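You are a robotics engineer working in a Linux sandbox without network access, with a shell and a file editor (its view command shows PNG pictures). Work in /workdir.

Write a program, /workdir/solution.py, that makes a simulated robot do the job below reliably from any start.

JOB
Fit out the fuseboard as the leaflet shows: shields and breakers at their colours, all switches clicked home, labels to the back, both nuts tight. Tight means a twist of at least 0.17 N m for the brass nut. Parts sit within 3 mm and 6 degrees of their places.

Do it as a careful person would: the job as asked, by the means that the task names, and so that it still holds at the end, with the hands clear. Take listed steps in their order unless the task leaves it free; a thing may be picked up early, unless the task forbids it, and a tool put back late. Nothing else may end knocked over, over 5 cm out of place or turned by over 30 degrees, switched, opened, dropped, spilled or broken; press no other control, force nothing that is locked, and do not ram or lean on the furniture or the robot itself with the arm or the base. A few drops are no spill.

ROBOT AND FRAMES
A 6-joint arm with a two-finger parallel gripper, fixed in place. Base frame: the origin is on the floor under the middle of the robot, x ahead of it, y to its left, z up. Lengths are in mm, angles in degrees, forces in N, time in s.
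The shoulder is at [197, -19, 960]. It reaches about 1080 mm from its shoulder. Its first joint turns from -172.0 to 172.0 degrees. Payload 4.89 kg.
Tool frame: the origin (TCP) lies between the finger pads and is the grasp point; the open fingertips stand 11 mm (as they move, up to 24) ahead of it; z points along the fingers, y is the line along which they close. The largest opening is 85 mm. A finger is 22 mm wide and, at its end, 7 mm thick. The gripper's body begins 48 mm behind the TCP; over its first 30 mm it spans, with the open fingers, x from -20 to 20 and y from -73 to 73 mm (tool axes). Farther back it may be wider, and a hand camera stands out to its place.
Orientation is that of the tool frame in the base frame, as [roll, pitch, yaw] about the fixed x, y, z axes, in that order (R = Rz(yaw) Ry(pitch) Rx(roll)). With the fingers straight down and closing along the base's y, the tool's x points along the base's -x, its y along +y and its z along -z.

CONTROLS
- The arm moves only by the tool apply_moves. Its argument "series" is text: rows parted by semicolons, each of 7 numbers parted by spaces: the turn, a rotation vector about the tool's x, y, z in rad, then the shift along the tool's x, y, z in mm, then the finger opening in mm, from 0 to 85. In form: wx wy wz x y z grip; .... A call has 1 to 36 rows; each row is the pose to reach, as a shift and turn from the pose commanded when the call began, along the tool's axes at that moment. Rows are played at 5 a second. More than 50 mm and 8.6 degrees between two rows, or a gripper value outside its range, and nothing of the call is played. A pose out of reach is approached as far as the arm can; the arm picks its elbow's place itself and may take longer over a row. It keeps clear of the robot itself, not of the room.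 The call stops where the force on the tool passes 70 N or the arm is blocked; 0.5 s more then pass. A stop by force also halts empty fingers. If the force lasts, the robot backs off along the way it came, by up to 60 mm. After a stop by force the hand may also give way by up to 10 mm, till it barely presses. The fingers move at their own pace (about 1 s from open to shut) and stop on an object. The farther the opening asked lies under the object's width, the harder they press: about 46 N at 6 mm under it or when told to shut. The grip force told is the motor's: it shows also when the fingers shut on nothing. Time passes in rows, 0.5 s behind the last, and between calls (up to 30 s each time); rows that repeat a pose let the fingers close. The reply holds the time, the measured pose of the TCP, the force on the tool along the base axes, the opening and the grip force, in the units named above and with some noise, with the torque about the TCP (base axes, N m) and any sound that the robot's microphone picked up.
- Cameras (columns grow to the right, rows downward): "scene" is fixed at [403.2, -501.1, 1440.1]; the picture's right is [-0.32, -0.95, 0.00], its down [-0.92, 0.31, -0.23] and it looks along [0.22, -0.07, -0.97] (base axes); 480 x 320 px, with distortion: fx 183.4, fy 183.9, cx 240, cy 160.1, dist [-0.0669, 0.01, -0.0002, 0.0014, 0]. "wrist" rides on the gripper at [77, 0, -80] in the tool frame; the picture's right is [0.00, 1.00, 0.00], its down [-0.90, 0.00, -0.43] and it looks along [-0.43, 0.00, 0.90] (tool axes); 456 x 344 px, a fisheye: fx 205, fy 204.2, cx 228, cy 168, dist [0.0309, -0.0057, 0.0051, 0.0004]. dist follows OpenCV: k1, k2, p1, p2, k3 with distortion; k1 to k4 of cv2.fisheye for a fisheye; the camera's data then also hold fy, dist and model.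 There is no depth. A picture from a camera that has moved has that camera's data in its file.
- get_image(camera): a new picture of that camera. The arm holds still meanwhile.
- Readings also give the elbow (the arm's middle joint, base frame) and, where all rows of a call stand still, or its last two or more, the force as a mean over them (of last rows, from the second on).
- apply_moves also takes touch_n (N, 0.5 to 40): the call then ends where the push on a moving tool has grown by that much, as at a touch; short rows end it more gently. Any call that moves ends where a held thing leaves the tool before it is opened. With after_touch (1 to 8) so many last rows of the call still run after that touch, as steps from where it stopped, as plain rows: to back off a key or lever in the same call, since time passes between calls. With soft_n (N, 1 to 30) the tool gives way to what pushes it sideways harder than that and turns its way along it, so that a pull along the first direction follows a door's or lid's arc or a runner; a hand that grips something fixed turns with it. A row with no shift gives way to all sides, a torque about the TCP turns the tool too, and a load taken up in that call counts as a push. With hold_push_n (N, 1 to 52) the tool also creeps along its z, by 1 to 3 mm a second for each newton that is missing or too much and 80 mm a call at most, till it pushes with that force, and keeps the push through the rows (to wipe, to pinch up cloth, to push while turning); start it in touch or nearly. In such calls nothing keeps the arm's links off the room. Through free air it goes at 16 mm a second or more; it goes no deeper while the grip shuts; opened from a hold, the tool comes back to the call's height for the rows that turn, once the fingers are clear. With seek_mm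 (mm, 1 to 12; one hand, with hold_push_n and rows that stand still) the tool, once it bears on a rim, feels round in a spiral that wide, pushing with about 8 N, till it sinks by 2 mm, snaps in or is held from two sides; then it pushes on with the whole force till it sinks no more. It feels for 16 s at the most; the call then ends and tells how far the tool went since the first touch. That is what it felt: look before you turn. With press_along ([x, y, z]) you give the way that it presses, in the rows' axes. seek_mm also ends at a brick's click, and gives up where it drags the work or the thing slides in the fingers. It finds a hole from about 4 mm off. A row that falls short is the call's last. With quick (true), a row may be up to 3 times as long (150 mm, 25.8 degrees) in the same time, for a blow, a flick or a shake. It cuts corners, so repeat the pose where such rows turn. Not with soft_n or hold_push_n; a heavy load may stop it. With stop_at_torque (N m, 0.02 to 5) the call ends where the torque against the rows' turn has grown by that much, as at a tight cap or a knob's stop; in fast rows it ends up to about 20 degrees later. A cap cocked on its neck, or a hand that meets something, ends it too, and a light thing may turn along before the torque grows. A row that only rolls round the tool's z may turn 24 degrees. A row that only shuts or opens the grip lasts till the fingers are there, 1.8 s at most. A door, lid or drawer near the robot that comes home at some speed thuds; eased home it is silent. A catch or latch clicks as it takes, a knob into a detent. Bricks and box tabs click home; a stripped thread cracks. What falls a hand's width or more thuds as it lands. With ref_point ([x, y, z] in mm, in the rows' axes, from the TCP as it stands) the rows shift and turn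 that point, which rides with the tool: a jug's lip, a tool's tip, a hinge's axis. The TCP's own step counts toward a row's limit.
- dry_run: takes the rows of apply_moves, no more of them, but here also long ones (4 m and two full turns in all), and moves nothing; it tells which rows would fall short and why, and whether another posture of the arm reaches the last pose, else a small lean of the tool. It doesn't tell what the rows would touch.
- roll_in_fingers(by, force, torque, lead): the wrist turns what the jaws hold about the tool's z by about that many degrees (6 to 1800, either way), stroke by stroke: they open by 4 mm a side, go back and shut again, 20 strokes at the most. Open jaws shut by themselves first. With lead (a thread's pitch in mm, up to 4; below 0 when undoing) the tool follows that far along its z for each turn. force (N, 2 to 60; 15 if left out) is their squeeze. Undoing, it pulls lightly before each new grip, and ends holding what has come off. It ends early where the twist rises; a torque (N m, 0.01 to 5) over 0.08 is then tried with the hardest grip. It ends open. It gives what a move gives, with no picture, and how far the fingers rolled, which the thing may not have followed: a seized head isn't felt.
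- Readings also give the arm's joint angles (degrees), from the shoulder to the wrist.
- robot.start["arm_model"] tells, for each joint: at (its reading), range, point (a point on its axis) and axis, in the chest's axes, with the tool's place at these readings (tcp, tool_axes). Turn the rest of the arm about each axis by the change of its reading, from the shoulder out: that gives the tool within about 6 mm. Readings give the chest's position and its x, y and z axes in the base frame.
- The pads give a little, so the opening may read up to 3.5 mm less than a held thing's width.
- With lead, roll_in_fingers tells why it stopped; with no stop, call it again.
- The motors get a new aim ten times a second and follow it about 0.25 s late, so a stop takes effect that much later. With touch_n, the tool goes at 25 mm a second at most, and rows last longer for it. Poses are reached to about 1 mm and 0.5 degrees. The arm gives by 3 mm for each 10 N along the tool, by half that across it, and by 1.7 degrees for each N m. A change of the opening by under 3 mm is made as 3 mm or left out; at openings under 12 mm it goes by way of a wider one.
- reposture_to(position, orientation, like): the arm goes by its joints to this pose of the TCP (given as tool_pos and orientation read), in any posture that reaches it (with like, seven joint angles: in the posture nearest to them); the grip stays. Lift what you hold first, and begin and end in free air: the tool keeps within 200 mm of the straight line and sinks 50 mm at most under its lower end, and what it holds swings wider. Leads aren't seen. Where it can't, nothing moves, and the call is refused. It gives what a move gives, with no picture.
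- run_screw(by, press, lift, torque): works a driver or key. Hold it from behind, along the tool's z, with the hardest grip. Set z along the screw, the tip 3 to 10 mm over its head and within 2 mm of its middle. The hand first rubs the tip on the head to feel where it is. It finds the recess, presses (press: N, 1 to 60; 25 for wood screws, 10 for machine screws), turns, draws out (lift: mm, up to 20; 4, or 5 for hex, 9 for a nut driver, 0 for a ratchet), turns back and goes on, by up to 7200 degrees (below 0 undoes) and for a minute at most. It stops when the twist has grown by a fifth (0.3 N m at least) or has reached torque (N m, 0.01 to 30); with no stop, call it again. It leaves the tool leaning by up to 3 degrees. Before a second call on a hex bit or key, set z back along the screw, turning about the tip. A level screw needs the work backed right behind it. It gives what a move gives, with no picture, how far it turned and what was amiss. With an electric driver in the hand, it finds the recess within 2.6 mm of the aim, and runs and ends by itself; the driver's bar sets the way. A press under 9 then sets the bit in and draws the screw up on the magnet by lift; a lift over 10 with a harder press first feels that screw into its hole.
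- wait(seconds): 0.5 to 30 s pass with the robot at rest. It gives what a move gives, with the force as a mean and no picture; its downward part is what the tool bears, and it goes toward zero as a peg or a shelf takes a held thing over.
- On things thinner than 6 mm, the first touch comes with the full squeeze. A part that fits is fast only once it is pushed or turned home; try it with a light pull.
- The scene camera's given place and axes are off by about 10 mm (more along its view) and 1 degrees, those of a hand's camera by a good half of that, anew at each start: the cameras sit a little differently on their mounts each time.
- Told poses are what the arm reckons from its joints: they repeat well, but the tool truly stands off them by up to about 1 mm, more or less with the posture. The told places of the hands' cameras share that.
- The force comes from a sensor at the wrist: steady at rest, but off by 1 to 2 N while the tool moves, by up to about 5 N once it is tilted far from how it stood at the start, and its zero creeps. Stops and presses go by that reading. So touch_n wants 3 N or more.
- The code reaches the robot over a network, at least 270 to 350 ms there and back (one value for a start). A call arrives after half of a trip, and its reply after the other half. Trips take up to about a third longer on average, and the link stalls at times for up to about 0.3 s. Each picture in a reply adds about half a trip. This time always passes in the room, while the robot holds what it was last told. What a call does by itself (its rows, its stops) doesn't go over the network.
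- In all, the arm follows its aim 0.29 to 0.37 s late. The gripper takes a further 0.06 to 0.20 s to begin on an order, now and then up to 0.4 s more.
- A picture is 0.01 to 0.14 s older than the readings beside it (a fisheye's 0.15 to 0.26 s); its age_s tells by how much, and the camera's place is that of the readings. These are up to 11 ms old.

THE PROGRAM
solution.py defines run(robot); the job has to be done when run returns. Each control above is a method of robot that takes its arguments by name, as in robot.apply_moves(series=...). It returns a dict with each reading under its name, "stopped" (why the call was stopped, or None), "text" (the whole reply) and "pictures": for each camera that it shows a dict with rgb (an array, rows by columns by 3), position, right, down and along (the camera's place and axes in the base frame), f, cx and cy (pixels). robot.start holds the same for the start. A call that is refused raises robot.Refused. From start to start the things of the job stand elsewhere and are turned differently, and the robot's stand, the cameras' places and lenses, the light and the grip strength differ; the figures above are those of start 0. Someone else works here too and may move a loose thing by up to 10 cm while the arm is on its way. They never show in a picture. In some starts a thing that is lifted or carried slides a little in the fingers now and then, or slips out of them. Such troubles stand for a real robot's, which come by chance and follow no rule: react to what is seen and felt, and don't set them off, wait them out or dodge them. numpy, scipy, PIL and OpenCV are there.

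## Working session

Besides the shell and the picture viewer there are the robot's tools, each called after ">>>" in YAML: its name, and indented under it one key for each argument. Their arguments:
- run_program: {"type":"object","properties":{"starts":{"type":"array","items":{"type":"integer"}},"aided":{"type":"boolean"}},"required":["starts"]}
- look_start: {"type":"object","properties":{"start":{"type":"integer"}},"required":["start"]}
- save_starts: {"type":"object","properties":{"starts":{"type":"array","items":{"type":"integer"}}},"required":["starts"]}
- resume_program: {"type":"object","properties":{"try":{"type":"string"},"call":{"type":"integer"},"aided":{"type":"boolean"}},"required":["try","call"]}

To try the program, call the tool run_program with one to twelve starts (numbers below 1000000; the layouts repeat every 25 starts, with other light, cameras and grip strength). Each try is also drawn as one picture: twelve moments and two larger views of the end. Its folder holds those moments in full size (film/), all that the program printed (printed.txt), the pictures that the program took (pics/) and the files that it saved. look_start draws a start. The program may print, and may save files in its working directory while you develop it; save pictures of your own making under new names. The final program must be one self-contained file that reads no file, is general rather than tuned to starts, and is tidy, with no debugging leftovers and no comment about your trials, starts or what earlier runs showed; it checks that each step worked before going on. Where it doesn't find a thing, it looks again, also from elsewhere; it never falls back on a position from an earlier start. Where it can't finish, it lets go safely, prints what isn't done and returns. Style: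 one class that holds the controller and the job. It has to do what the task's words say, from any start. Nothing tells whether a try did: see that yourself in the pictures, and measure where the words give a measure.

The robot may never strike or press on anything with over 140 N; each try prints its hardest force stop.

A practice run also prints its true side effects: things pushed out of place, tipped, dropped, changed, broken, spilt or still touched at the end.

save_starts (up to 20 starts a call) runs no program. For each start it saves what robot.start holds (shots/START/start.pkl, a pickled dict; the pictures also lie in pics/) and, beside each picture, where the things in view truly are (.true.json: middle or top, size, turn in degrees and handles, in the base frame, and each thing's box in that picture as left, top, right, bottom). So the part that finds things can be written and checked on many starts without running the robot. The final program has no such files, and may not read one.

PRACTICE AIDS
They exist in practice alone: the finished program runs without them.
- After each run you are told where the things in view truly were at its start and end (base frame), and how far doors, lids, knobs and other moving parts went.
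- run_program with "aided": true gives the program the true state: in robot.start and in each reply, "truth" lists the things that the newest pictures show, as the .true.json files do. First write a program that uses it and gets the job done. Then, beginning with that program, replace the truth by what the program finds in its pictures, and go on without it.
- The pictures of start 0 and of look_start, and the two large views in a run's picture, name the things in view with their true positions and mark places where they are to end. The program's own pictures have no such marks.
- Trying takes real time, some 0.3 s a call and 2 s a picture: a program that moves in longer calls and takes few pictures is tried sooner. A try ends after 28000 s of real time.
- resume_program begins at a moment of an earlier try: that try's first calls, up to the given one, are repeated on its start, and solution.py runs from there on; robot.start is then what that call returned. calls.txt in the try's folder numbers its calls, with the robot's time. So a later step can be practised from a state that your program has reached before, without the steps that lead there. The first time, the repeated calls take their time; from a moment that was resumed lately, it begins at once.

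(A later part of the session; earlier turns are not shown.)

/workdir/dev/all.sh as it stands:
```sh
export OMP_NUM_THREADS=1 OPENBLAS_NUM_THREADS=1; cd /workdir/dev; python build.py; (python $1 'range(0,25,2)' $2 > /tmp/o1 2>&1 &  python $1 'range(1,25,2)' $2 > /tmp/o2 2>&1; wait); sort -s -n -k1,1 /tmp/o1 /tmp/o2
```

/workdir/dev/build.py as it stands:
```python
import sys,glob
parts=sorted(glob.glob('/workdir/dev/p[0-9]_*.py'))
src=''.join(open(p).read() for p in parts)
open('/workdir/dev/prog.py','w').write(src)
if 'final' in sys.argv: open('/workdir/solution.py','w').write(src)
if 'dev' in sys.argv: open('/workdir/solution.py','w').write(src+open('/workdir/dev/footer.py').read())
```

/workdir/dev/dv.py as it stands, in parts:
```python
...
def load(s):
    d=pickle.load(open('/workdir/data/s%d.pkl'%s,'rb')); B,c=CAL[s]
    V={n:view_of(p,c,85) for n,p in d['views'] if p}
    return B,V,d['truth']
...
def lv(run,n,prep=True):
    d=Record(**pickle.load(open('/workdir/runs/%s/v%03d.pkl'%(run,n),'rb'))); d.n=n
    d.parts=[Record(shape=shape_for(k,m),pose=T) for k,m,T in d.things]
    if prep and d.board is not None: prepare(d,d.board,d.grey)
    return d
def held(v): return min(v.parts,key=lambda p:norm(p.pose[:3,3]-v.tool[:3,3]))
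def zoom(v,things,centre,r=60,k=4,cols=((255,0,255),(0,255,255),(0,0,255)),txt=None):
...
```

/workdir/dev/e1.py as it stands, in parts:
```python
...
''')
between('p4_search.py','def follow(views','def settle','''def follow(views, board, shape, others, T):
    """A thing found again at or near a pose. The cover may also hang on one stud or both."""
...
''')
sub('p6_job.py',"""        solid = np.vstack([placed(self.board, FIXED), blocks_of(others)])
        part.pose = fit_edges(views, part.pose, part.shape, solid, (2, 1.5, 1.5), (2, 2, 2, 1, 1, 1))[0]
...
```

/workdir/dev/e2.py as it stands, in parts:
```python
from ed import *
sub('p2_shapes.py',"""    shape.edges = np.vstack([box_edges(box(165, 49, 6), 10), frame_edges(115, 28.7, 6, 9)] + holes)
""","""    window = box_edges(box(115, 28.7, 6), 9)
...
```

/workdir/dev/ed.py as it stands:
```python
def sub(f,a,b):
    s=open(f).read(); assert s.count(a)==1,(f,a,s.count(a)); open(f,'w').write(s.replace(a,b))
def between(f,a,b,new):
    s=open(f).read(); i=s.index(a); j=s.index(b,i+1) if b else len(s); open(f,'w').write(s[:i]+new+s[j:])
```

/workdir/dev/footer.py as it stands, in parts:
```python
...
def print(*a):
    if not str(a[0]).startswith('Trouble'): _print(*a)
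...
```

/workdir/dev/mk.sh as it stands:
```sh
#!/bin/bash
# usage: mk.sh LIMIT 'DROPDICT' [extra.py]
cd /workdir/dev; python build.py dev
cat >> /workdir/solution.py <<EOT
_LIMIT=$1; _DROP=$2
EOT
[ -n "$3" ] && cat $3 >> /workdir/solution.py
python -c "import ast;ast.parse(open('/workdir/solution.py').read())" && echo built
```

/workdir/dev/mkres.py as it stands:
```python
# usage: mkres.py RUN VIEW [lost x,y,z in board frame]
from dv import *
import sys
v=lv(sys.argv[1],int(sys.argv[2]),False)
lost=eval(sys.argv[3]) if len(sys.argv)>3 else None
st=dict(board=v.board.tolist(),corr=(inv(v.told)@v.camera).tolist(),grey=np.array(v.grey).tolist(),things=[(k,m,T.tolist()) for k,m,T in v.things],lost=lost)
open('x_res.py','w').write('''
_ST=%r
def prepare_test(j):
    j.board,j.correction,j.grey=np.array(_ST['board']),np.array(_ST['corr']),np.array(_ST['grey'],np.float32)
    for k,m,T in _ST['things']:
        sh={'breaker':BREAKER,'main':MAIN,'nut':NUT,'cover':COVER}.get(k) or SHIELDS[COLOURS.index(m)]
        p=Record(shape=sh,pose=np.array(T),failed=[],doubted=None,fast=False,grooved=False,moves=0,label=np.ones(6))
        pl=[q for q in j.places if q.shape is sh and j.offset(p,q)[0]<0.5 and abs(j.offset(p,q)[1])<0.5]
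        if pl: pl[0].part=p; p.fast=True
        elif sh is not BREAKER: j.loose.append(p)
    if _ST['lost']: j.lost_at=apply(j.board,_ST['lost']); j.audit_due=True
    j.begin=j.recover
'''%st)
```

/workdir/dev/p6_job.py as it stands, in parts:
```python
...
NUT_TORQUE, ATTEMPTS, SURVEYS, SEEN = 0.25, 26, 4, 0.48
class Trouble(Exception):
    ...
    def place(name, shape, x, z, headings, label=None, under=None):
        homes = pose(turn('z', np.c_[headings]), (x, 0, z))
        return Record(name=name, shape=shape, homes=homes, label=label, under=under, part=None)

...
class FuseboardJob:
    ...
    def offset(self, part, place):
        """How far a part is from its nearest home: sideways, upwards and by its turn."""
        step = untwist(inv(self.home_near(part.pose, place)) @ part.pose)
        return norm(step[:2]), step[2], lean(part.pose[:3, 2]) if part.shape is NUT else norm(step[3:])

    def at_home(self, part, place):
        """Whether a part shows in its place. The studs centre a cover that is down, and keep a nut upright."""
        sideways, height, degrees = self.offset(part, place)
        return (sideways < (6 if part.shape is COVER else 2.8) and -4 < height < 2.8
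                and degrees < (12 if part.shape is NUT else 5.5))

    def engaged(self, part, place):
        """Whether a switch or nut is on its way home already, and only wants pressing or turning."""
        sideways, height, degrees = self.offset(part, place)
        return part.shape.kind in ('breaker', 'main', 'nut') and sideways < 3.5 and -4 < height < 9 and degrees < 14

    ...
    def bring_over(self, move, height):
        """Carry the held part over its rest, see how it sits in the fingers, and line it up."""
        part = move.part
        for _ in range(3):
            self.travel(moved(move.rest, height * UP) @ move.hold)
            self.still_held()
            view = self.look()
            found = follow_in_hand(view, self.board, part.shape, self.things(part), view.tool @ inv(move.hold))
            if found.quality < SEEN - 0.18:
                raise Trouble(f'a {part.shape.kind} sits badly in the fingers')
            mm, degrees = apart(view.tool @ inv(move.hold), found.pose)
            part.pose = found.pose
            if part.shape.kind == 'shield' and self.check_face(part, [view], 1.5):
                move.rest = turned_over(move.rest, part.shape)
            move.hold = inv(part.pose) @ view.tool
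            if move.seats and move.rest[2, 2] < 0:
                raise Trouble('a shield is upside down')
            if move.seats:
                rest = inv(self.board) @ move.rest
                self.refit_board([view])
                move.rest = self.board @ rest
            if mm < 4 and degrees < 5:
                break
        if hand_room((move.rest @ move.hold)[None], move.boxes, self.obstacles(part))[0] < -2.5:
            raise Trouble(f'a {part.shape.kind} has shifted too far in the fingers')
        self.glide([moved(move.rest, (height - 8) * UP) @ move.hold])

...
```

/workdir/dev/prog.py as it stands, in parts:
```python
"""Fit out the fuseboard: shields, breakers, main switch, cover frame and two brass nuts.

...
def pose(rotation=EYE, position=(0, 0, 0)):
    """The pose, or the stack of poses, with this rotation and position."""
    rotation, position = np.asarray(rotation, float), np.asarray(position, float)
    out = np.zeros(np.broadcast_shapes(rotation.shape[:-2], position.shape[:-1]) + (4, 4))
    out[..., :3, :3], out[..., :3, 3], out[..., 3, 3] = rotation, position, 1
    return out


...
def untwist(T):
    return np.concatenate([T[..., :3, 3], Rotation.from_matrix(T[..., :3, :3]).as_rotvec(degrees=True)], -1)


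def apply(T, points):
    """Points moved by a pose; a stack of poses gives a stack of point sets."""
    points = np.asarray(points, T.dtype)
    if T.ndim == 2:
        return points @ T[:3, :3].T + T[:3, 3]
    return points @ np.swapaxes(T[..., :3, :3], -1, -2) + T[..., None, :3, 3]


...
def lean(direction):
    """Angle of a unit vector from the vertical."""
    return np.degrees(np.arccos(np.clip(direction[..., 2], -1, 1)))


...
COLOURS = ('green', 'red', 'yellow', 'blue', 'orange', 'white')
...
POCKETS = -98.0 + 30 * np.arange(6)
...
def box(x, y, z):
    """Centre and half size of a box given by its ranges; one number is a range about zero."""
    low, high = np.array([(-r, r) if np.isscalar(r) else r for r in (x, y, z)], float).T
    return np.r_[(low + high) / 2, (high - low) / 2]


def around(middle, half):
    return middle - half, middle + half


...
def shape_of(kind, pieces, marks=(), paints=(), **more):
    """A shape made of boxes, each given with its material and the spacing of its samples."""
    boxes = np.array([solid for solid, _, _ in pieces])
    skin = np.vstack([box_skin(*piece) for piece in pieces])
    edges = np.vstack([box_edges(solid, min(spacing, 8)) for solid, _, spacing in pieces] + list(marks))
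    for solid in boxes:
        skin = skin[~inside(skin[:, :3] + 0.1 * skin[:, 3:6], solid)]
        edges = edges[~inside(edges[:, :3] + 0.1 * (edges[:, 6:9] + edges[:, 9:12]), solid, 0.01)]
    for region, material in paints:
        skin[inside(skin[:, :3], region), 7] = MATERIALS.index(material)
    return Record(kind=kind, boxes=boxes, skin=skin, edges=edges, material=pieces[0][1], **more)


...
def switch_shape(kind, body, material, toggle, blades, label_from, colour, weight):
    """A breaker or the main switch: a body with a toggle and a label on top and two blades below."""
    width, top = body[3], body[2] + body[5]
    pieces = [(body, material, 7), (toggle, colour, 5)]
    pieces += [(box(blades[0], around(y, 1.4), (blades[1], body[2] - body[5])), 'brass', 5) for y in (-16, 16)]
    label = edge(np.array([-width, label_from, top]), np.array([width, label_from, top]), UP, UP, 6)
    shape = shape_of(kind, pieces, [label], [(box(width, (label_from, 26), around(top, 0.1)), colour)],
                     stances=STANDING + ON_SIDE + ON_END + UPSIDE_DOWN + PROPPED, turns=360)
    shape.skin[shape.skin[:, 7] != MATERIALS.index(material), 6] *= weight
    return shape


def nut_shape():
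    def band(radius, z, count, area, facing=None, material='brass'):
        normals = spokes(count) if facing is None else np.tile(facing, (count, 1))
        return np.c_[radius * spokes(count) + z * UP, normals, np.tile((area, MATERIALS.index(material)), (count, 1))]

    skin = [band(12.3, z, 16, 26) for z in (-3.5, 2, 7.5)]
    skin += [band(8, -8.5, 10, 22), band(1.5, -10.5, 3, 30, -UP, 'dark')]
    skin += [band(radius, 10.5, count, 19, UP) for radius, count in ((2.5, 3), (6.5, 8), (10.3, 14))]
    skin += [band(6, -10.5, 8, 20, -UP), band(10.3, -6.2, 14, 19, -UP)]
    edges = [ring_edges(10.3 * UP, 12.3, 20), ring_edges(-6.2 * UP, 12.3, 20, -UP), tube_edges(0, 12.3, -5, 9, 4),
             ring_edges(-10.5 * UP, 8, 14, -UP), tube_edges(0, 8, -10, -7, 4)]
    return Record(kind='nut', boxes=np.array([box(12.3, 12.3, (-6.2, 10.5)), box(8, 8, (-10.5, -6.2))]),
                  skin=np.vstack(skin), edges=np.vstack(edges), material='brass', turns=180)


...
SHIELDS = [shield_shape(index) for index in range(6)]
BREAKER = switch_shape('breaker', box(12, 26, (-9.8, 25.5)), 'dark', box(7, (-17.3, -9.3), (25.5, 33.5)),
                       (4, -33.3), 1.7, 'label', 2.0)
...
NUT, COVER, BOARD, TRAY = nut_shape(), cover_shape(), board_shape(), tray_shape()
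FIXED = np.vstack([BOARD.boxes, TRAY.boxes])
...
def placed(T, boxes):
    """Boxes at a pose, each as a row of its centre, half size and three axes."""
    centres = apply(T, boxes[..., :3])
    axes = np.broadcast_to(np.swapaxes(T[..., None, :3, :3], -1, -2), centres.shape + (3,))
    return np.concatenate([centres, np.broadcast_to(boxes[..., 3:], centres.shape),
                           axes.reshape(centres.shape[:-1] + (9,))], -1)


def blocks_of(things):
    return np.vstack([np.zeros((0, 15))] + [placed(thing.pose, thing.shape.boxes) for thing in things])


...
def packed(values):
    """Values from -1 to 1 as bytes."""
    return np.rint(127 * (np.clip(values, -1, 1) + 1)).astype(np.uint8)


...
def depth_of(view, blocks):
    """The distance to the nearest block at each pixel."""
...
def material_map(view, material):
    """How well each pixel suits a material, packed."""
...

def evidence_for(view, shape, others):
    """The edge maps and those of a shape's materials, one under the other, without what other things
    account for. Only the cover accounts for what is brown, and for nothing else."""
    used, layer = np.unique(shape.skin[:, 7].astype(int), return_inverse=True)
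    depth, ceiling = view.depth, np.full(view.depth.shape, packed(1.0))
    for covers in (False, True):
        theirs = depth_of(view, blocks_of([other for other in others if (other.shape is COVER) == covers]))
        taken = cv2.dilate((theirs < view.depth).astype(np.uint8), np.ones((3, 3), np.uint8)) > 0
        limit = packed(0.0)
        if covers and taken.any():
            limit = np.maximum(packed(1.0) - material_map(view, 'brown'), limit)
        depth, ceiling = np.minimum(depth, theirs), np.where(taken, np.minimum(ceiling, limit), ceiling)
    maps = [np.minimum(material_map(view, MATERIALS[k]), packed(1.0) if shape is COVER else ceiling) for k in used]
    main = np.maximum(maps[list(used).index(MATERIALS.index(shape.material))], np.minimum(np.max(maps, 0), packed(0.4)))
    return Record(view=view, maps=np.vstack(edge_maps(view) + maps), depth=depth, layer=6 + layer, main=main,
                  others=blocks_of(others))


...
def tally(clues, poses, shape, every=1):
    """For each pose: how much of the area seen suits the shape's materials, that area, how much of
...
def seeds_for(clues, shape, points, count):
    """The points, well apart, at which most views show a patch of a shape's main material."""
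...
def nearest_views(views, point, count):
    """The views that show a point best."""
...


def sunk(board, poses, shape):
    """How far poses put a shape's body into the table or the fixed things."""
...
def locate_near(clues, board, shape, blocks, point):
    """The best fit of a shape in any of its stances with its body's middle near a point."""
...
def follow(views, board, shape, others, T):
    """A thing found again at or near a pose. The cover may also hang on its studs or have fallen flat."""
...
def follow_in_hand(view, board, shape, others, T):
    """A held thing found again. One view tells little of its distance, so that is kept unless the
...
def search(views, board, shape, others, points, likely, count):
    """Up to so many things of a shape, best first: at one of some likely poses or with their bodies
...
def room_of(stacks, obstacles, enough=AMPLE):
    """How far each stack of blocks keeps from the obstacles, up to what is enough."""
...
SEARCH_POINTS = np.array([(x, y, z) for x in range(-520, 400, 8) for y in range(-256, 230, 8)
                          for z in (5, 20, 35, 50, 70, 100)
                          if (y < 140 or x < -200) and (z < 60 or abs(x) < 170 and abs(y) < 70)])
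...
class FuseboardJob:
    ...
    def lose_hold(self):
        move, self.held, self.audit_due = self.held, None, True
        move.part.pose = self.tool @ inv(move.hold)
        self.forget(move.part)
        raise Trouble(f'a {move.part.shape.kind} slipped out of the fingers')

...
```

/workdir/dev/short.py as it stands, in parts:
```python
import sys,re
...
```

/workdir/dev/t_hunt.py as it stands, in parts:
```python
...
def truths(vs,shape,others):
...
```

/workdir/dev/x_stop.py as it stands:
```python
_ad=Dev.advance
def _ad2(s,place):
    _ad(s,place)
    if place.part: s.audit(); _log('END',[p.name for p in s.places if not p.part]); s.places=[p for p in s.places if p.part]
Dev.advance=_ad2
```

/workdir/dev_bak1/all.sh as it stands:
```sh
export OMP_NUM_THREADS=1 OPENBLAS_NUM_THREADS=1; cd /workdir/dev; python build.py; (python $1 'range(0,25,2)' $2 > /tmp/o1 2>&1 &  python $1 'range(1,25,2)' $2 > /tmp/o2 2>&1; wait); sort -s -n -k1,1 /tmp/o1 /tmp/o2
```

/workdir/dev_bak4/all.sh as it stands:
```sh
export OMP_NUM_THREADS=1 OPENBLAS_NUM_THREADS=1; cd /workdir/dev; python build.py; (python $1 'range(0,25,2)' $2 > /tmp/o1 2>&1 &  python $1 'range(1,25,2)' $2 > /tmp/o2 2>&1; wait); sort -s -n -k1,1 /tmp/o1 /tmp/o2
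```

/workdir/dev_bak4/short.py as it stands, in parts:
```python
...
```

```bash
cd /workdir/dev && cat > t_h2.py <<'EOF'
from dv import *
import re
np.set_printoptions(precision=1,suppress=True,linewidth=200)
from t_hunt import truths
def hunts(run):
    """view numbers of each hunt after the last slip"""
    times=[float(l.split()[1]) for l in open('../runs/%s/calls.txt'%run) if 'get_image' in l]
    L=open('../runs/%s/log.txt'%run).read().split('\n'); k=max(i for i,l in enumerate(L) if 'slipped' in l); out=[]
    for l in L[k:]:
        if '== hunt' in l:
            t=float(l.split()[0]); n=sum(x<t+0.9 for x in times)+1; out.append(list(range(n,n+(5 if 'True' in l else 19))))
    return out
def setup(run,shape,h=0):
    vs=[lv(run,n) for n in hunts(run)[h]]; B=vs[0].board; pts=apply(B,SEARCH_POINTS); others=vs[0].parts
    if len(vs)==5:
        c=np.mean([v.told[:3,3] for v in vs],0)+B[:3,:3]@(0,45,0); pts=pts[norm((pts-c)[:,:2],axis=1)<230]
    return vs,B,pts,others,truths(vs,shape,others)[0]
CASES=[('030_start31',BREAKER),('030_start34',BREAKER),('030_start32',NUT)]
if __name__=='__main__':
    rows=[]
    for run,shape in CASES:
        vs,B,pts,others,t=setup(run,shape); P=np.array(t['centre'])
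        print(run,[v.n for v in vs],apply(inv(B),P),t.get('tilt'))
        clues={id(v):evidence_for(v,shape,others) for v in vs}; solid=np.vstack([placed(B,FIXED),blocks_of(others)])
        seeds=seeds_for(clues.values(),shape,pts,14); print([int(norm(s-P)) for s in seeds],apply(inv(B),min(seeds,key=lambda s:norm(s-P))))
        res=[]
        for s in (min(seeds,key=lambda s:norm(s-P)),P):
            r=locate_near([clues[id(v)] for v in nearest_views(vs,s,5)],B,shape,solid,s); res.append(r)
            print('  q%.2f sh%.2f'%(r.quality,r.share),untwist(inv(B)@r.pose),lean(r.pose[:3,2]),tally(list(clues.values()),r.pose[None],shape)[:,0],sunk(B,r.pose[None],shape),room_of(placed(r.pose[None], shape.boxes[:1]), blocks_of(others), 5.0))
        rows.append(np.hstack([zoom(v,res[1:],P,40,3) for v in vs]))
    cv2.imwrite('o.png',np.vstack(rows))
EOF
python t_h2.py
```

```text
030_start31 [68, 69, 70, 71, 72] [ 0. -6. 61.] 90
[160, 96, 136, 115, 82, 177, 107, 126, 138, 201, 108, 86, 227, 176] [-16.  64.  20.]
  q0.38 sh0.51 [-27.  64.   8. -88.  89.  54.] 116.95203970892712 [1831. 3235.   93.  410.] [4.] [5.]
  q0.56 sh0.81 [  1.  -5.  60. -23. -88. -23.] 89.77995711861253 [ -743. 12742.   883.  1936.] [0.] [-1.]
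030_start34 [95, 96, 97, 98, 99] [-34.  -5.  61.] 90
[123, 104, 107, 153, 89, 128, 108, 176, 82, 214, 176, 151, 101, 115] [-16.  64.  20.]
  q0.32 sh0.44 [-35.  65.   6. -83.  83.  58.] 109.67466654921512 [1210. 4450.  130.  553.] [2.] [5.]
  q0.56 sh0.83 [-34.  -4.  61.   6. -91.   6.] 91.26948054862838 [-1615. 15943.  1119.  2356.] [0.] [-1.]
030_start32 [179, 180, 181, 182, 183] [100.  10.  95.] 0
[196, 213, 231, 118, 257, 174, 124, 154, 143, 153, 240, 277, 88, 108] [136.  64.  35.]
  q0.33 sh0.81 [129.  54.  -1. -63.  67.  73.] 84.42675318807898 [-74.  74.  20.  39.] [1.] [5.]
  q0.53 sh0.73 [100.  11.  95.   9.  -1.  39.] 8.597954055428657 [ -28. 4119.  387.  855.] [0.] [1.]
```

View /workdir/dev/o.png

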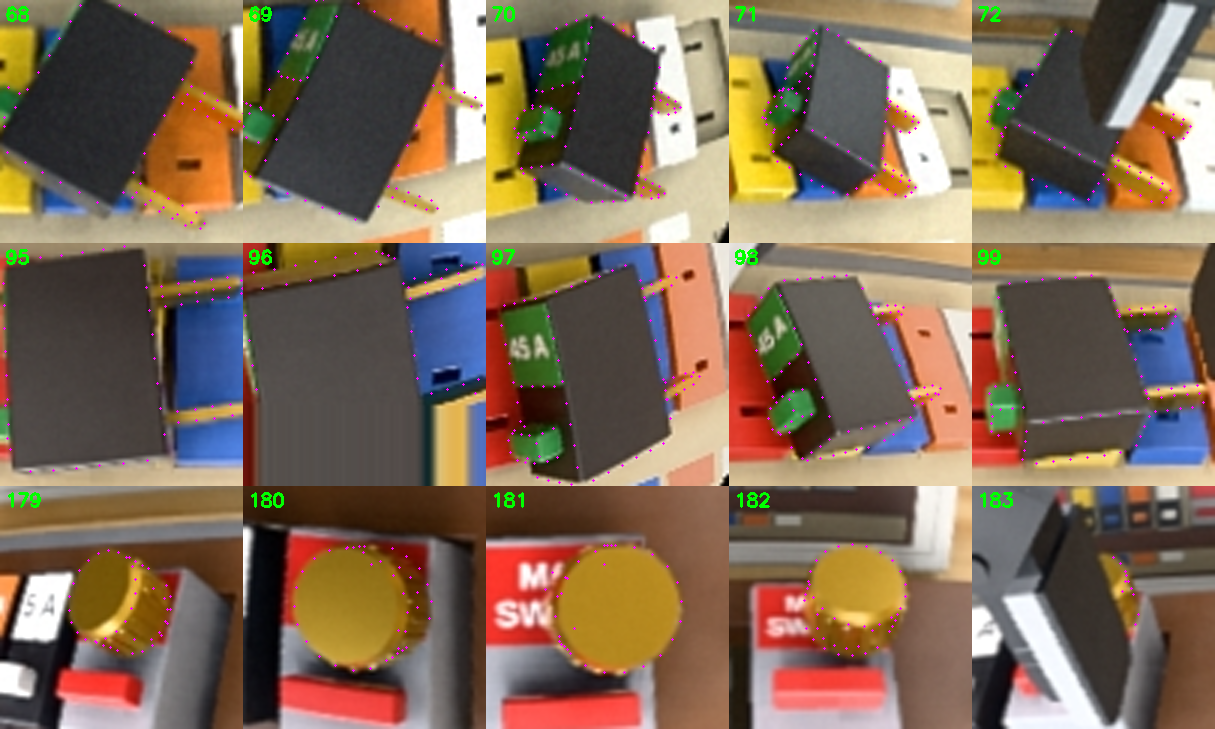

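```bash
cd /workdir/dev && cp prog.py /tmp/prog_old.py && cat > t_tmp.py <<'EOF'
from ed import *
sub('p2_shapes.py','''    return Record(kind=kind, boxes=boxes, skin=skin, edges=edges, material=pieces[0][1], **more)''',
'''    patches = [(solid, material) for solid, material, _ in pieces] + list(paints)
    return Record(kind=kind, boxes=boxes, skin=skin, edges=edges, patches=patches, material=pieces[0][1], **more)''')
sub('p2_shapes.py','around(top, 0.1)), colour)]','around(top, 1.2)), colour)]')
sub('p2_shapes.py','''    return Record(kind='nut', boxes=np.array([box(12.3, 12.3, (-6.2, 10.5)), box(8, 8, (-10.5, -6.2))]),
                  skin=np.vstack(skin), edges=np.vstack(edges), material='brass', turns=180)''',
'''    boxes = np.array([box(12.3, 12.3, (-6.2, 10.5)), box(8, 8, (-10.5, -6.2))])
    return Record(kind='nut', boxes=boxes, skin=np.vstack(skin), edges=np.vstack(edges), material='brass',
                  patches=[(solid, 'brass') for solid in boxes], turns=180)''')
between('p4_search.py','def evidence_for(','    maps = [np.minimum(material_map','''def accounted_for(view, things):
    """At each pixel, the distance to the nearest fixed or known thing, and how well the pixel can suit
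    anything else at best, packed. That is zero where it has the colour of the known thing there."""
    patches = {}
    for thing in things:
        for solid, material in thing.shape.patches:
            if material == 'label' and hasattr(thing, 'label'):
                material = COLOURS[thing.label.argmax()]
            patches.setdefault(material, []).append(placed(thing.pose, solid[None]))
    depths = {material: depth_of(view, np.vstack(blocks)) for material, blocks in patches.items()}
    depth, ceiling = np.minimum.reduce([view.depth, *depths.values()]), np.full(view.depth.shape, packed(1.0))
    for material, theirs in depths.items():
        taken = cv2.dilate(np.uint8((theirs == depth) & (theirs < view.depth)), np.ones((3, 3), np.uint8)) > 0
        if taken.any():
            ceiling[taken] = np.clip(packed(1.0) - material_map(view, material)[taken], packed(0.0), ceiling[taken])
    return depth, ceiling


def evidence_for(view, shape, others):
    """The edge maps and those of a shape's materials, one under the other, without what other things account for."""
    used, layer = np.unique(shape.skin[:, 7].astype(int), return_inverse=True)
    depth, ceiling = accounted_for(view, others)
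''')
sub('dv.py','''    if prep and d.board''','''    for p in d.parts:
        if p.shape is BREAKER and d.board is not None:
            x,y,z=apply(inv(d.board),p.pose[:3,3]); k=abs(POCKETS-x).argmin()
            if abs(y)<3 and abs(z-59)<3 and abs(POCKETS[k]-x)<3: p.label=np.eye(6)[k]
    if prep and d.board''')
EOF
python t_tmp.py; python build.py; python t_h2.py; cat t_find.py t_ih2.py | head -70
```

```text
030_start31 [68, 69, 70, 71, 72] [ 0. -6. 61.] 90
[18, 14, 160, 323, 136, 115, 177, 95, 126, 32, 115, 138, 201, 90] [ 8.  0. 50.]
  q0.80 sh0.81 [  1.  -5.  60. -24. -87. -22.] 89.93749175297785 [ 8505. 12748.   879.  1941.] [0.] [-1.]
  q0.80 sh0.81 [  1.  -5.  60. -23. -88. -23.] 89.78504520598908 [ 8499. 12742.   883.  1936.] [0.] [-1.]
030_start34 [95, 96, 97, 98, 99] [-34.  -5.  61.] 90
[15, 17, 123, 27, 104, 283, 107, 176, 153, 91, 128, 108, 23, 255] [-40. -16.  70.]
  q0.80 sh0.83 [-34.  -4.  61.   6. -91.   6.] 91.03231486983928 [ 9806. 15945.  1119.  2355.] [0.] [-0.]
  q0.79 sh0.83 [-34.  -4.  61.   6. -91.   6.] 91.20377800547351 [ 9827. 15945.  1119.  2355.] [0.] [-1.]
030_start32 [179, 180, 181, 182, 183] [100.  10.  95.] 0
[6, 196, 213, 231, 118, 257, 174, 124, 154, 143, 153, 240, 277, 88] [104.   8. 100.]
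  q0.73 sh0.74 [100.  11.  95.   7.  -4. 129.] 6.288102906458566 [2440. 4131.  381.  860.] [0.] [2.]
  q0.72 sh0.73 [ 100.   10.   95.   -3.    8. -141.] 6.629628549495426 [2454. 4119.  376.  857.] [0.] [2.]
from dv import *
import sys
class R: start=dict(orientation=[180,0,180],tool_pos=[0,0,0],finger_gap=85,contact_force=[0,0,0],text='',stopped=None)
for s in eval(sys.argv[1]):
    B,V,tr=load(s); t0=time.time(); g=None; views=[]
    for n,v in V.items():
        if n.startswith('sur') or n in('cal0','cal4'): prepare(v,B,g); g=v.grey; views.append(v)
    j=FuseboardJob(R); j.board=B; j.take_stock(views,apply(B,SEARCH_POINTS)); line=[]
    for nm,sh,cnt in [('cover',COVER,1),('breaker',BREAKER,6),('main',MAIN,1)]+[(c+' shield',SHIELDS[i],1) for i,c in enumerate(COLOURS)]+[('nut',NUT,2)]:
        f=[p for p in j.loose if p.shape is sh]; T=[t for t in tr if nm in t['name']]; o=[]
        for r in f:
            t=min(T,key=lambda t:norm(r.pose[:3,3]-t['centre'])); e=norm(r.pose[:3,3]-t['centre']); a=abs(lean(r.pose[:3,2])-t['tilt'])
            if 'shield' in nm: a=min(a,abs(180-lean(r.pose[:3,2])-t['tilt']))
            if e>4 or a>12 or r.quality<.68: o.append('q%.0f!%.0f/%.0f'%(100*r.quality,e,a))
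        if len(f)<cnt: o.append('MISSING %d'%(cnt-len(f)))
        if o: line.append(nm+':'+' '.join(o))
    print(s,'%.0fs'%(time.time()-t0),' | '.join(line),flush=True)
from dv import *
import sys,re
np.set_printoptions(linewidth=200,suppress=True,precision=2)
R=sys.argv[1]; L=open('../runs/%s/log.txt'%R).read().split('\n')
for extra in (-5,-2,0,4):
  res={}; first=False
  for l in L:
    if ' pick ' in l: first=True
    m=re.search(r'follow_in_hand (\w+) v(\d+)',l)
    if m and first:
        first=False; v=lv(R,int(m[2]),False); p=held(v); o=[q for q in v.parts if q is not p]
        if p.shape is MAIN: continue
        gap=2*abs(apply(inv(v.tool),v.hand[0,:3])[1])-7.5
        v.hand=placed(v.tool,np.vstack([finger_boxes(gap+extra),PALM[:2]])); prepare(v,v.board,v.grey)
        out=[]
        for dz,tilt in ((0,0),(4,0),(9,0),(2,10)):
            T0=moved(v.tool@twist((0,0,0,0,tilt,0))@inv(v.tool)@p.pose,dz*UP)
            f=follow_in_hand(v,v.board,p.shape,o,T0)
            out.append(np.r_[f.quality,untwist(inv(v.tool)@f.pose@inv(p.pose)@v.tool)[[0,2,4]]])
        res.setdefault(p.shape.kind,[]).append(out)
  for k,r in res.items():
    r=np.array(r); print(extra,k,'noslide',r[:,0,0].min().round(2),np.sqrt((r[:,0,1:]**2).mean(0)),'slide mean',r[:,1:,1:].mean((0,1)),'sd',r[:,1:,1:].std((0,1)))
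```

```bash
cd /workdir/dev && timeout 570 bash all.sh t_find.py 2>&1 | cut -c1-200
```

```text
0 21s 
1 21s 
2 29s 
3 20s 
4 21s 
5 28s blue shield:q81!8/17
6 35s nut:q67!3/1
7 19s blue shield:q90!6/15
8 21s 
9 25s 
10 20s 
11 20s 
12 34s breaker:q66!6/12
13 19s 
14 18s 
15 19s 
16 19s 
17 20s 
18 20s 
19 18s 
20 20s 
21 17s 
22 19s 
23 28s 
24 18s 
```

```bash
cd /workdir/dev && cp /tmp/prog_old.py prog_old.py && cat > t_ab.py <<'EOF'
# A/B of follow and follow_in_hand between prog_old and prog on logged calls
from dv import *
import prog_old as O, re,glob,sys,copy
np.set_printoptions(linewidth=200,suppress=True,precision=2)
def truth(v,shape,T):
    key={'main':'main','breaker':'breaker','nut':'brass nut','cover':'cover frame'}.get(shape.kind) or shape.material+' shield'
    c=[t for t in v.truth or [] if key in t['name'] and 'centre' in t]
    if not c: return np.full(4,np.nan)
    t=min(c,key=lambda t:norm(np.array(t['centre'])-T[:3,3])); a=lean(T[:3,2]); d=abs(a-t.get('tilt',a))
    if shape.kind=='shield': d=min(d,abs(180-a-t.get('tilt',a)))
    return np.r_[v.board[:3,:3].T@(T[:3,3]-t['centre']),d]
def old(p): return Record(shape={'breaker':O.BREAKER,'main':O.MAIN,'nut':O.NUT,'cover':O.COVER}.get(p.shape.kind) or O.SHIELDS[COLOURS.index(p.shape.material)],pose=p.pose)
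res=[]
for f in sorted(glob.glob('../runs/%s/log.txt'%sys.argv[2]))[list(eval(sys.argv[1]))[0]::2]:
    R=f.split('/')[2]
    for l in open(f):
        m=re.search(r'(follow|follow_in_hand) (\S+) v\[?([\d, ]+)\]? q(\S+) a\S+ \((\S+) (\S+) (\S+)\|',l)
        if not m: continue
        ns=eval('['+m[3]+']'); pos=np.array([float(m[k]) for k in (5,6,7)])
        if len(ns)>3: continue
        vs=[lv(R,n) for n in ns]; v=max(vs,key=lambda v:v.n); P=apply(v.board,pos)
        c=[p for p in v.parts if (p.shape.material+'_sh' if p.shape.kind=='shield' else p.shape.kind)==m[2]]
        if not c: continue
        c=min(c,key=lambda p:norm(p.pose[:3,3]-P)); oth=[p for p in v.parts if p is not c]
        if m[1]=='follow':
            a=O.follow(vs,v.board,old(c).shape,[old(p) for p in oth],c.pose); b=follow(vs,v.board,c.shape,oth,c.pose)
        else:
            a=O.follow_in_hand(v,v.board,old(c).shape,[old(p) for p in oth],c.pose); b=follow_in_hand(v,v.board,c.shape,oth,c.pose)
        res.append((R,m[1],m[2],ns,pos,a.quality,b.quality,truth(v,c.shape,a.pose),truth(v,c.shape,b.pose)))
pickle.dump(res,open('/tmp/ab%d.pkl'%list(eval(sys.argv[1]))[0],'wb'))
EOF
cat > t_ab2.py <<'EOF'
import pickle,numpy as np
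np.set_printoptions(linewidth=200,suppress=True,precision=1)
res=sum((pickle.load(open('/tmp/ab%d.pkl'%k,'rb')) for k in (0,1)),[]); G={}
for r in res:
    home=abs(r[4][1])<4 and abs(r[4][0])<160 and r[4][2]>38 and r[1]=='follow'
    G.setdefault((r[1][-4:]+str(len(r[3])),'shield' if '_sh' in r[2] else r[2],'home' if home else ''),[]).append(r)
    if np.linalg.norm(r[8][:3])>np.linalg.norm(r[7][:3])+2 or r[8][3]>r[7][3]+6 or r[6]<r[5]-0.08: print('WORSE',r[0][9:],r[1][-4:],*r[2:5],'%.2f %.2f'%r[5:7],*r[7:])
for k,g in sorted(G.items()):
    a=np.array([r[7] for r in g]); b=np.array([r[8] for r in g])
    print(*k,len(g),'q min %.2f %.2f'%(min(r[5] for r in g),min(r[6] for r in g)),'mean %.2f %.2f'%(np.mean([r[5] for r in g]),np.mean([r[6] for r in g])),np.sqrt(np.nanmean(a**2,0)),np.sqrt(np.nanmean(b**2,0)))
EOF
timeout 575 bash all.sh t_ab.py '030_start[345]?' && python t_ab2.py
```

```text
hand1 breaker  45 q min 0.52 0.54 mean 0.70 0.76 [0.6 0.7 0.8 0.3] [0.6 0.6 0.8 0.4]
hand1 cover  5 q min 0.76 0.76 mean 0.84 0.84 [0.7 0.4 2.7 1.8] [0.7 0.4 2.7 1.8]
hand1 main  13 q min 0.25 0.25 mean 0.67 0.67 [0.5 0.5 0.8 0.5] [0.5 0.5 0.8 0.5]
hand1 nut  12 q min 0.50 0.59 mean 0.67 0.72 [0.6 0.6 0.9 1.6] [0.6 0.6 0.9 1.5]
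hand1 shield  49 q min 0.41 0.41 mean 0.79 0.79 [0.7 0.4 0.8 0.8] [0.8 0.5 0.9 0.8]
llow1 breaker  51 q min 0.63 0.63 mean 0.84 0.84 [ 1.6  2.1  3.2 11.4] [ 1.6  2.1  3.2 11.4]
llow1 cover  6 q min 0.83 0.83 mean 0.94 0.94 [0.2 0.8 1.  1.4] [0.2 0.8 1.  1.4]
llow1 main  14 q min 0.70 0.70 mean 0.78 0.78 [0.9 0.6 1.  1. ] [0.9 0.6 1.  1. ]
llow1 nut  14 q min 0.81 0.81 mean 0.89 0.89 [1.8 2.  4.7 6.3] [1.8 2.  4.7 6.3]
llow1 shield  54 q min 0.84 0.84 mean 0.96 0.96 [0.9 0.8 1.4 4. ] [0.9 0.7 1.4 4. ]
llow2 breaker  87 q min 0.60 0.61 mean 0.84 0.84 [0.6 0.7 0.9 1.2] [0.6 0.7 0.9 1.2]
llow2 breaker home 24 q min 0.58 0.65 mean 0.63 0.72 [1.  0.5 0.7 2.1] [1.2 0.5 0.7 2.4]
llow2 cover  13 q min 0.73 0.73 mean 0.92 0.92 [0.7 0.6 1.4 1.7] [0.7 0.6 1.4 1.7]
llow2 cover home 4 q min 0.82 0.82 mean 0.87 0.87 [0.5 0.5 0.9 1.2] [0.5 0.5 0.9 1.2]
llow2 main  16 q min 0.66 0.66 mean 0.78 0.78 [0.5 0.6 0.7 0.7] [0.5 0.6 0.7 0.7]
llow2 main home 4 q min 0.70 0.70 mean 0.76 0.76 [0.5 0.8 0.7 0.9] [0.5 0.8 0.7 0.9]
llow2 nut  41 q min 0.37 0.37 mean 0.84 0.84 [ 2.4 13.9  1.1 27.9] [ 2.4 13.9  1.1 27.9]
llow2 nut home 7 q min 0.74 0.74 mean 0.79 0.79 [0.6 0.6 0.9 4.3] [0.6 0.6 0.9 4.3]
llow2 shield  94 q min 0.81 0.81 mean 0.96 0.96 [0.5 0.5 0.6 1.7] [0.5 0.5 0.6 1.7]
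llow2 shield home 36 q min 0.84 0.84 mean 0.95 0.95 [0.6 0.5 0.6 2. ] [0.6 0.5 0.6 2. ]
llow3 breaker  7 q min 0.77 0.77 mean 0.85 0.85 [0.5 0.7 0.7 1.4] [0.5 0.7 0.7 1.4]
llow3 breaker home 79 q min 0.55 0.64 mean 0.63 0.75 [0.6 0.6 0.6 1.3] [0.7 0.6 0.6 1.3]
llow3 cover  2 q min 0.95 0.95 mean 0.96 0.96 [1.  0.5 0.8 1.1] [1.  0.5 0.8 1.1]
llow3 cover home 1 q min 0.91 0.91 mean 0.91 0.91 [0.1 1.8 1.2 1. ] [0.1 1.8 1.2 1. ]
llow3 main  4 q min 0.74 0.74 mean 0.76 0.76 [0.3 1.  0.3 1.8] [0.3 1.  0.3 1.8]
llow3 main home 10 q min 0.70 0.70 mean 0.75 0.76 [0.7 0.6 0.6 0.7] [0.7 0.6 0.6 0.6]
llow3 nut  9 q min 0.80 0.80 mean 0.91 0.91 [0.9 0.7 0.7 5.4] [0.9 0.7 0.7 5.4]
llow3 nut home 6 q min 0.69 0.69 mean 0.76 0.76 [0.9 0.6 1.3 6.7] [0.9 0.7 1.3 6.7]
llow3 shield  2 q min 0.96 0.96 mean 0.98 0.98 [1.1 0.5 0.5 1.8] [1.1 0.5 0.5 1.8]
llow3 shield home 55 q min 0.79 0.82 mean 0.89 0.91 [0.7 0.4 0.4 1.1] [0.7 0.4 0.4 1.1]
```

```bash
cd /workdir/dev && python short.py 030_start51 030_start28 030_start32 030_start35 030_start42 030_start27 030_start34 | grep "#\|!\|TURNED" | sed -e 's/ slipped out of the fingers/ SLIP/g' | cut -c1-330; grep -h "not home" ../runs/030*/log.txt | cut -c1-70; python - <<'EOF'
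import pickle,numpy as np
np.set_printoptions(linewidth=200,suppress=True,precision=1)
res=sum((pickle.load(open('/tmp/ab%d.pkl'%k,'rb')) for k in (0,1)),[])
for r in res:
    home=abs(r[4][1])<4 and abs(r[4][0])<160 and r[4][2]>38 and r[1]=='follow'
    if r[6]<0.52 or home and (r[8][3]>4.2 and r[2]!='nut' or np.linalg.norm(r[8][:2])>2.1) or len(r[3])==2 and (np.linalg.norm(r[8][:3])>4 or r[8][3]>20): print(r[0][9:],r[1][-4:],*r[2:5],'%.2f'%r[6],r[8])
EOF
```

```text
# 030_start51
560 yellow breaker: [br345,-22 w52 0/0>-38,-0,59 t0/0] INJ !a breaker SLIP(588)
986 main switch: [mn-392,56 w58 17/0>-327,-74,19 t86/86] [mn-328,-74 w52 45/45>-325,31,40 t90/90] [mn-326,32 w52 0/0>93,0,57 t0/0] INJ !a main SLIP(1084)
# 030_start28
326 white shield: [wh-261,-214 w58 0/0>52,-0,42 t0/0] INJ !a shield SLIP(353)
900 main switch: [mn-391,33 w52 4/15>-327,-74,19 t109/108] [mn-327,-74 w52 45/45>-325,31,40 t90/90] INJ !a main SLIP(961)
1196 left nut: [nt-246,5 w25 0/0>-148,0,72 t0/0] INJ !a nut SLIP(1222)
# 030_start32
87 green shield: [gh-392,-47 w58 18/0>-98,0,42 t18/18] INJ !a shield SLIP(133)
154 == audit [gh-253,-29 w58 0/0>-330,-135,13 t90/90] [gh-332,-134 w58 30/60>-330,-135,7 t90/90] TURNED [gh-330,-136 w58 0/0>-100,-52,47 t180/180] [gh-101,-52 w58 60/30>0,-52,53 t180/180] [gh0,-52 w58 60/30>0,-52,47 t90/90] [gh0,-52 w58 0/0>-98,0,42 t0/0] OK
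1098 cover frame: [cr0,-161 w20 0/0>-0,-0,88 t0/0] INJ !a cover SLIP(1128)
1432 right nut: [nt-266,61 w25 4/0>148,0,72 t4/0] INJ !a nut SLIP(1458)
# 030_start35
151 red shield: [rh-225,-74 w58 0/0>-68,-0,42 t0/0] !the grasp on a shield failed(173) [rh-208,-145 w58 0/0>-68,-0,42 t0/0] INJ !a shield SLIP(199)
930 main switch: [mn-345,120 w52 10/15>-332,-174,19 t98/99] [mn-332,-174 w52 60/30>-325,31,40 t90/90] !a main sits badly in the fingers(996)
999 == set_down INJ !a main SLIP(1001)
# 030_start42
368 white shield: [wh-225,-169 w58 0/0>52,-0,42 t0/0] INJ !a shield SLIP(393)
653 yellow breaker: [br346,-24 w52 0/0>-38,0,59 t0/0] INJ !a breaker SLIP(681)
851 blue breaker: [br342,-86 w43 0/0>324,63,12 t90/90] [br324,62 w52 30/60>286,-144,36 t90/90] [br286,-143 w52 0/0>-8,0,59 t0/0] INJ !a breaker SLIP(957)
1088 orange breaker: [br296,-202 w43 0/0>287,61,12 t90/90] [br288,61 w52 30/60>286,-144,36 t90/90] [br285,-142 w52 0/0>22,0,59 t0/0] !a breaker seems to have moved(1180) [br285,-142 w52 0/0>22,0,59 t0/0] OK
1441 cover frame: [cr0,-162 w20 0/0>-0,-0,88 t0/0] INJ !a cover SLIP(1470)
1560 left nut: [nt-175,94 w25 0/0>-148,0,72 t0/0] INJ !a nut SLIP(1585)
1605 == audit TURNED [nt-161,88 w25 0/0>-102,-147,10 t180/180] [nt-102,-147 w25 30/60>-136,-182,12 t180/180] [nt-288,-105 w25 0/0>-148,0,72 t0/0] OK
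# 030_start27
237 blue shield: [bh-353,-173 w58 0/0>-8,0,42 t0/0] INJ !a shield SLIP(263)
646 orange breaker: [br319,-227 w52 45/45>286,-144,36 t90/90] INJ !a breaker SLIP(676)
809 white breaker: [br226,-23 w52 0/0>52,-0,59 t0/0] INJ !a breaker SLIP(838)
1330 right nut: [nt-274,20 w25 0/0>148,-0,72 t0/0] INJ !a nut SLIP(1359)
# 030_start34
232 yellow shield: [yh-285,-169 w58 0/0>-38,0,42 t0/0] INJ !a shield SLIP(256)
276 == audit TURNED [yh-137,-111 w26 11/0>0,-52,47 t169/167] [yh0,-53 w58 30/60>0,-52,53 t180/180] [yh0,-52 w58 30/60>0,-52,47 t90/90] [yh0,-52 w58 0/0>-38,0,42 t0/0] OK
556 green breaker: [br286,-24 w52 0/0>-98,-0,59 t0/0] INJ !a breaker SLIP(583)
31 llow nut [77, 76] [-315.3  123.3   -0.8] 0.67 [ 0.3  5.4 -1.8  2.9]
31 llow nut [115, 114] [-315.7  123.4   -0.6] 0.67 [-0.1  5.5 -1.6  3.8]
31 llow nut [134, 133] [-315.5  122.2    1.8] 0.66 [0.1 4.3 0.8 3.9]
42 llow nut [52, 53] [-272.5  -17.1    6.9] 0.37 [14.6 88.1 -2.5  3.8]
42 llow breaker [159, 160] [-8.9  0.8 59.6] 0.74 [-2.5  0.5  0.3  5.3]
42 llow nut [229, 230] [-161.    88.3    7.3] 0.87 [  0.2   0.8  -2.1 176.3]
35 hand main [138] [-331.4 -173.7   42.9] 0.50 [0.4 0.1 0.1 1. ]
35 hand main [142] [-325.2   30.8   78.3] 0.25 [ 0.  -0.2  0.3  0.2]
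51 hand orange_sh [57] [22.1  0.3 71.4] 0.41 [-0.8 -0.3 -0.3  0.2]
51 llow breaker [132, 133] [21.   0.6 60.2] 0.67 [-3.2  0.4 -0.4  5.2]
51 llow nut [153, 152] [-253.5  120.7    0.7] 0.66 [-1.2  3.9 -0.5  2.8]
```

```bash
cd /workdir/dev && cat > t_tmp.py <<'EOF'
from dv import *
np.set_printoptions(linewidth=200,suppress=True,precision=1)
rows=[]
for run,n in (('030_start35',142),('030_start35',138),('030_start51',57)):
    v=lv(run,n); p=held(v); o=[q for q in v.parts if q is not p]
    r=follow_in_hand(v,v.board,p.shape,o,p.pose); c=evidence_for(v,p.shape,o)
    print(r.quality,r.share,tally([c],r.pose[None],p.shape)[:,0],v.grey)
    a=zoom(v,[r],p.pose[:3,3],75,2.5); w=Record(**vars(v)); w.rgb=np.dstack([c.main]*3)
    rows.append(np.vstack([a,zoom(w,[r],p.pose[:3,3],75,2.5)]))
cv2.imwrite('o.png',np.hstack(rows))
EOF
python t_tmp.py; grep -h "follow_in_hand" ../runs/0[23]*/log.txt | awk '{q=substr($5,2)+0; if(q<0.45) print $3,$5}' | sort | tr '\n' ' '
```

```text
0.2546348549674261 0.7615055625286917 [-6315.9  6624.    212.1   430.5] [200. 192. 193.]
0.49884292559881366 0.6589420564755065 [ 472.3 6176.5  274.   698.9] [169.  160.  162.5]
0.4148804890006976 0.655351651380633 [-849.3 3705.6  229.7  545.5] [129. 124. 121.]
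breaker q0.37 main q0.25 main q0.32 main q0.35 main q0.36 main q0.41 nut q0.32 orange_sh q0.37 orange_sh q0.40 orange_sh q0.41 white_sh q0.23 white_sh q0.36 white_sh q0.38 
```

View /workdir/dev/o.png

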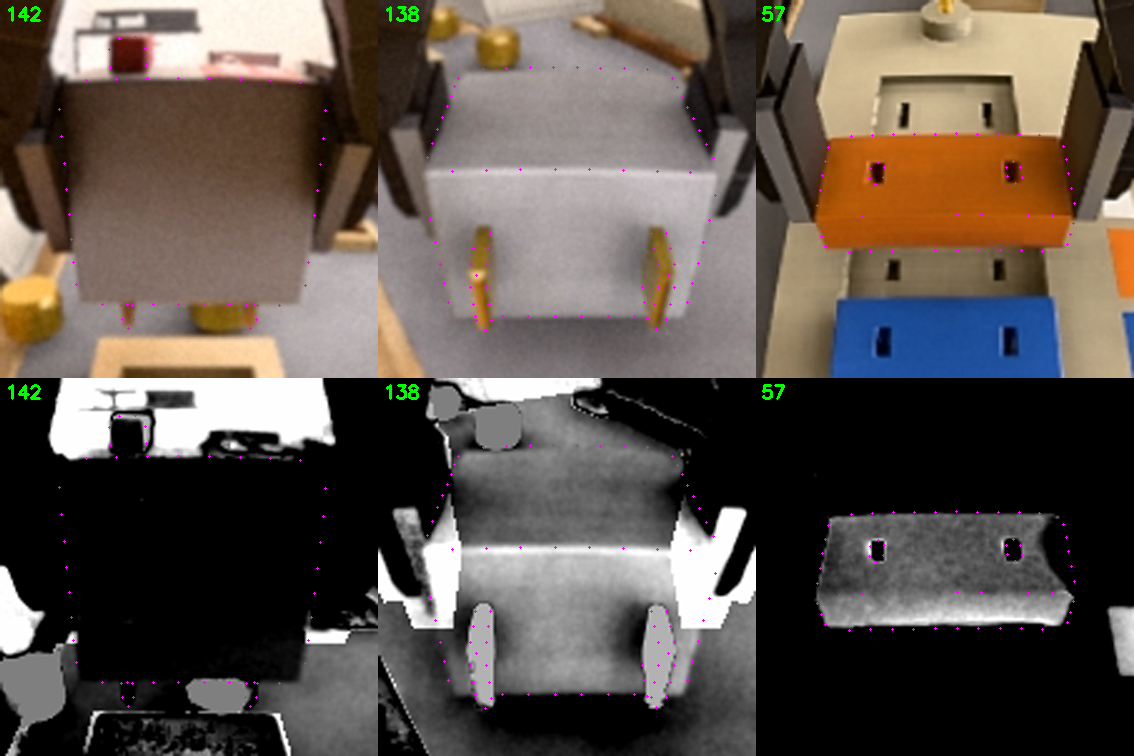

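```bash
cd /workdir/dev && cat > t_tmp.py <<'EOF'
from ed import *
sub('p6_job.py','if found.quality < SEEN - 0.18:','if found.quality < SEEN - 0.18 and found.share < 0.56:')
between('p6_job.py','''        """Whether a part shows in its place. The studs''','    def engaged(','''        """Whether a part shows in its place. Blades or studs centre the cover and what is fast,
        so there the height tells most."""
        sideways, height, degrees = self.offset(part, place)
        most_turn = 5.5 if not part.fast else 20 if part.shape is NUT else 10
        return sideways < (5.5 if part.fast or part.shape is COVER else 2.8) and -4 < height < 2.8 and degrees < most_turn

''')
sub('p6_job.py','''        most_turn = 5.5 if not part.fast else 20 if part.shape is NUT else 10
        return sideways < (5.5 if part.fast or part.shape is COVER else 2.8) and -4 < height < 2.8 and degrees < most_turn
''','''        most_shift = 5.5 if part.fast or part.shape is COVER else 2.8
        most_turn = 20 if part.shape is NUT else 10 if part.fast else 5.5
        return sideways < most_shift and -4 < height < 2.8 and degrees < most_turn
''')
EOF
python t_tmp.py; python build.py; for r in 31 32; do n=$(grep -n "slipped" ../runs/030_start$r/log.txt | tail -1 | cut -d: -f1); t=$(sed -n "${n}p" ../runs/030_start$r/log.txt | awk '{print $1}'); awk -v t=$t '$2>t-1 && $2<t+1' ../runs/030_start$r/calls.txt; done; python mkres.py 030_start32 179 '(148,0,107)'; cat x_res.py x_stop.py > x_a.py; ./mk.sh 2100 "{}" x_a.py
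```

```text
189 409.4 s apply_moves
595 1458.4 s apply_moves
built
```

>>> resume_program:
  try: "030_start32"
  call: 595
  aided: true

```text
start 32: the program ran to its end; ended at 1710 s after 43 calls; force stops 0; side effects: none; picture: runs/031_start32/film.png
truly, at the start (base frame, mm): green shield middle [593.0, -381.0, 754.0], turned -169.0 degrees; red shield middle [422.0, -462.0, 758.0], turned -139.0 degrees; yellow shield middle [424.0, -380.0, 758.0], turned -136.0 degrees; blue shield middle [461.0, -283.0, 758.0], turned 129.0 degrees; orange shield middle [498.0, -437.0, 758.0], turned -135.0 degrees; white shield middle [368.0, -399.0, 758.0], turned 64.0 degrees; cover frame middle [235.0, -577.0, 757.0], turned -135.0 degrees; green-labelled breaker middle [129.0, -876.0, 787.0], turned -135.0 degrees; red-labelled breaker middle [87.0, -748.0, 787.0], turned -135.0 degrees; yellow-labelled breaker middle [87.0, -918.0, 787.0], turned -135.0 degrees; blue-labelled breaker middle [2.0, -833.0, 787.0], turned -135.0 degrees; orange-labelled breaker middle [-3.0, -744.0, 763.0], turned -51.0 degrees; white-labelled breaker middle [172.0, -833.0, 787.0], turned -135.0 degrees; main switch block middle [600.0, -482.0, 791.0], turned -135.0 degrees; brass nut middle [496.0, -551.0, 761.0], turned -163.0 degrees; brass nut middle [579.0, -546.0, 761.0], turned -142.0 degrees
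truly, at the end (base frame, mm): cover frame middle [348.0, -691.0, 806.0], turned -135.0 degrees; green-labelled breaker middle [417.0, -622.0, 811.0], turned -136.0 degrees; red-labelled breaker middle [396.0, -643.0, 811.0], turned -135.0 degrees; yellow-labelled breaker middle [375.0, -664.0, 811.0], turned -135.0 degrees; blue-labelled breaker middle [354.0, -685.0, 811.0], turned -135.0 degrees; orange-labelled breaker middle [332.0, -707.0, 811.0], turned -135.0 degrees; white-labelled breaker middle [311.0, -728.0, 811.0], turned -135.0 degrees; main switch block middle [282.0, -757.0, 808.0], turned -135.0 degrees; brass nut middle [243.0, -796.0, 823.0], turned 146.0 degrees; spare fuseboard middle [339.0, -683.0, 787.0], turned -135.0 degrees; grey work board middle [298.0, -640.0, 758.0], turned -135.0 degrees; leaflet middle [527.0, -820.0, 873.0], turned -136.0 degrees
The fuseboard is fitted out.
robot 1709 s, real 411 s, cpu 7 s, 30 calls, 14 pics
```

```bash
cd /workdir/dev; python short.py 031_start32; python mkres.py 030_start31 68 '(-98,0,107)'; cat x_res.py x_stop.py > x_a.py; ./mk.sh 1100 "{}" x_a.py
```

```text
# 031_start32

1462 == hunt True
1479 right nut: [nt101,10 w25 0/0>148,0,72 t0/0] OK
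1691 == audit
built
```

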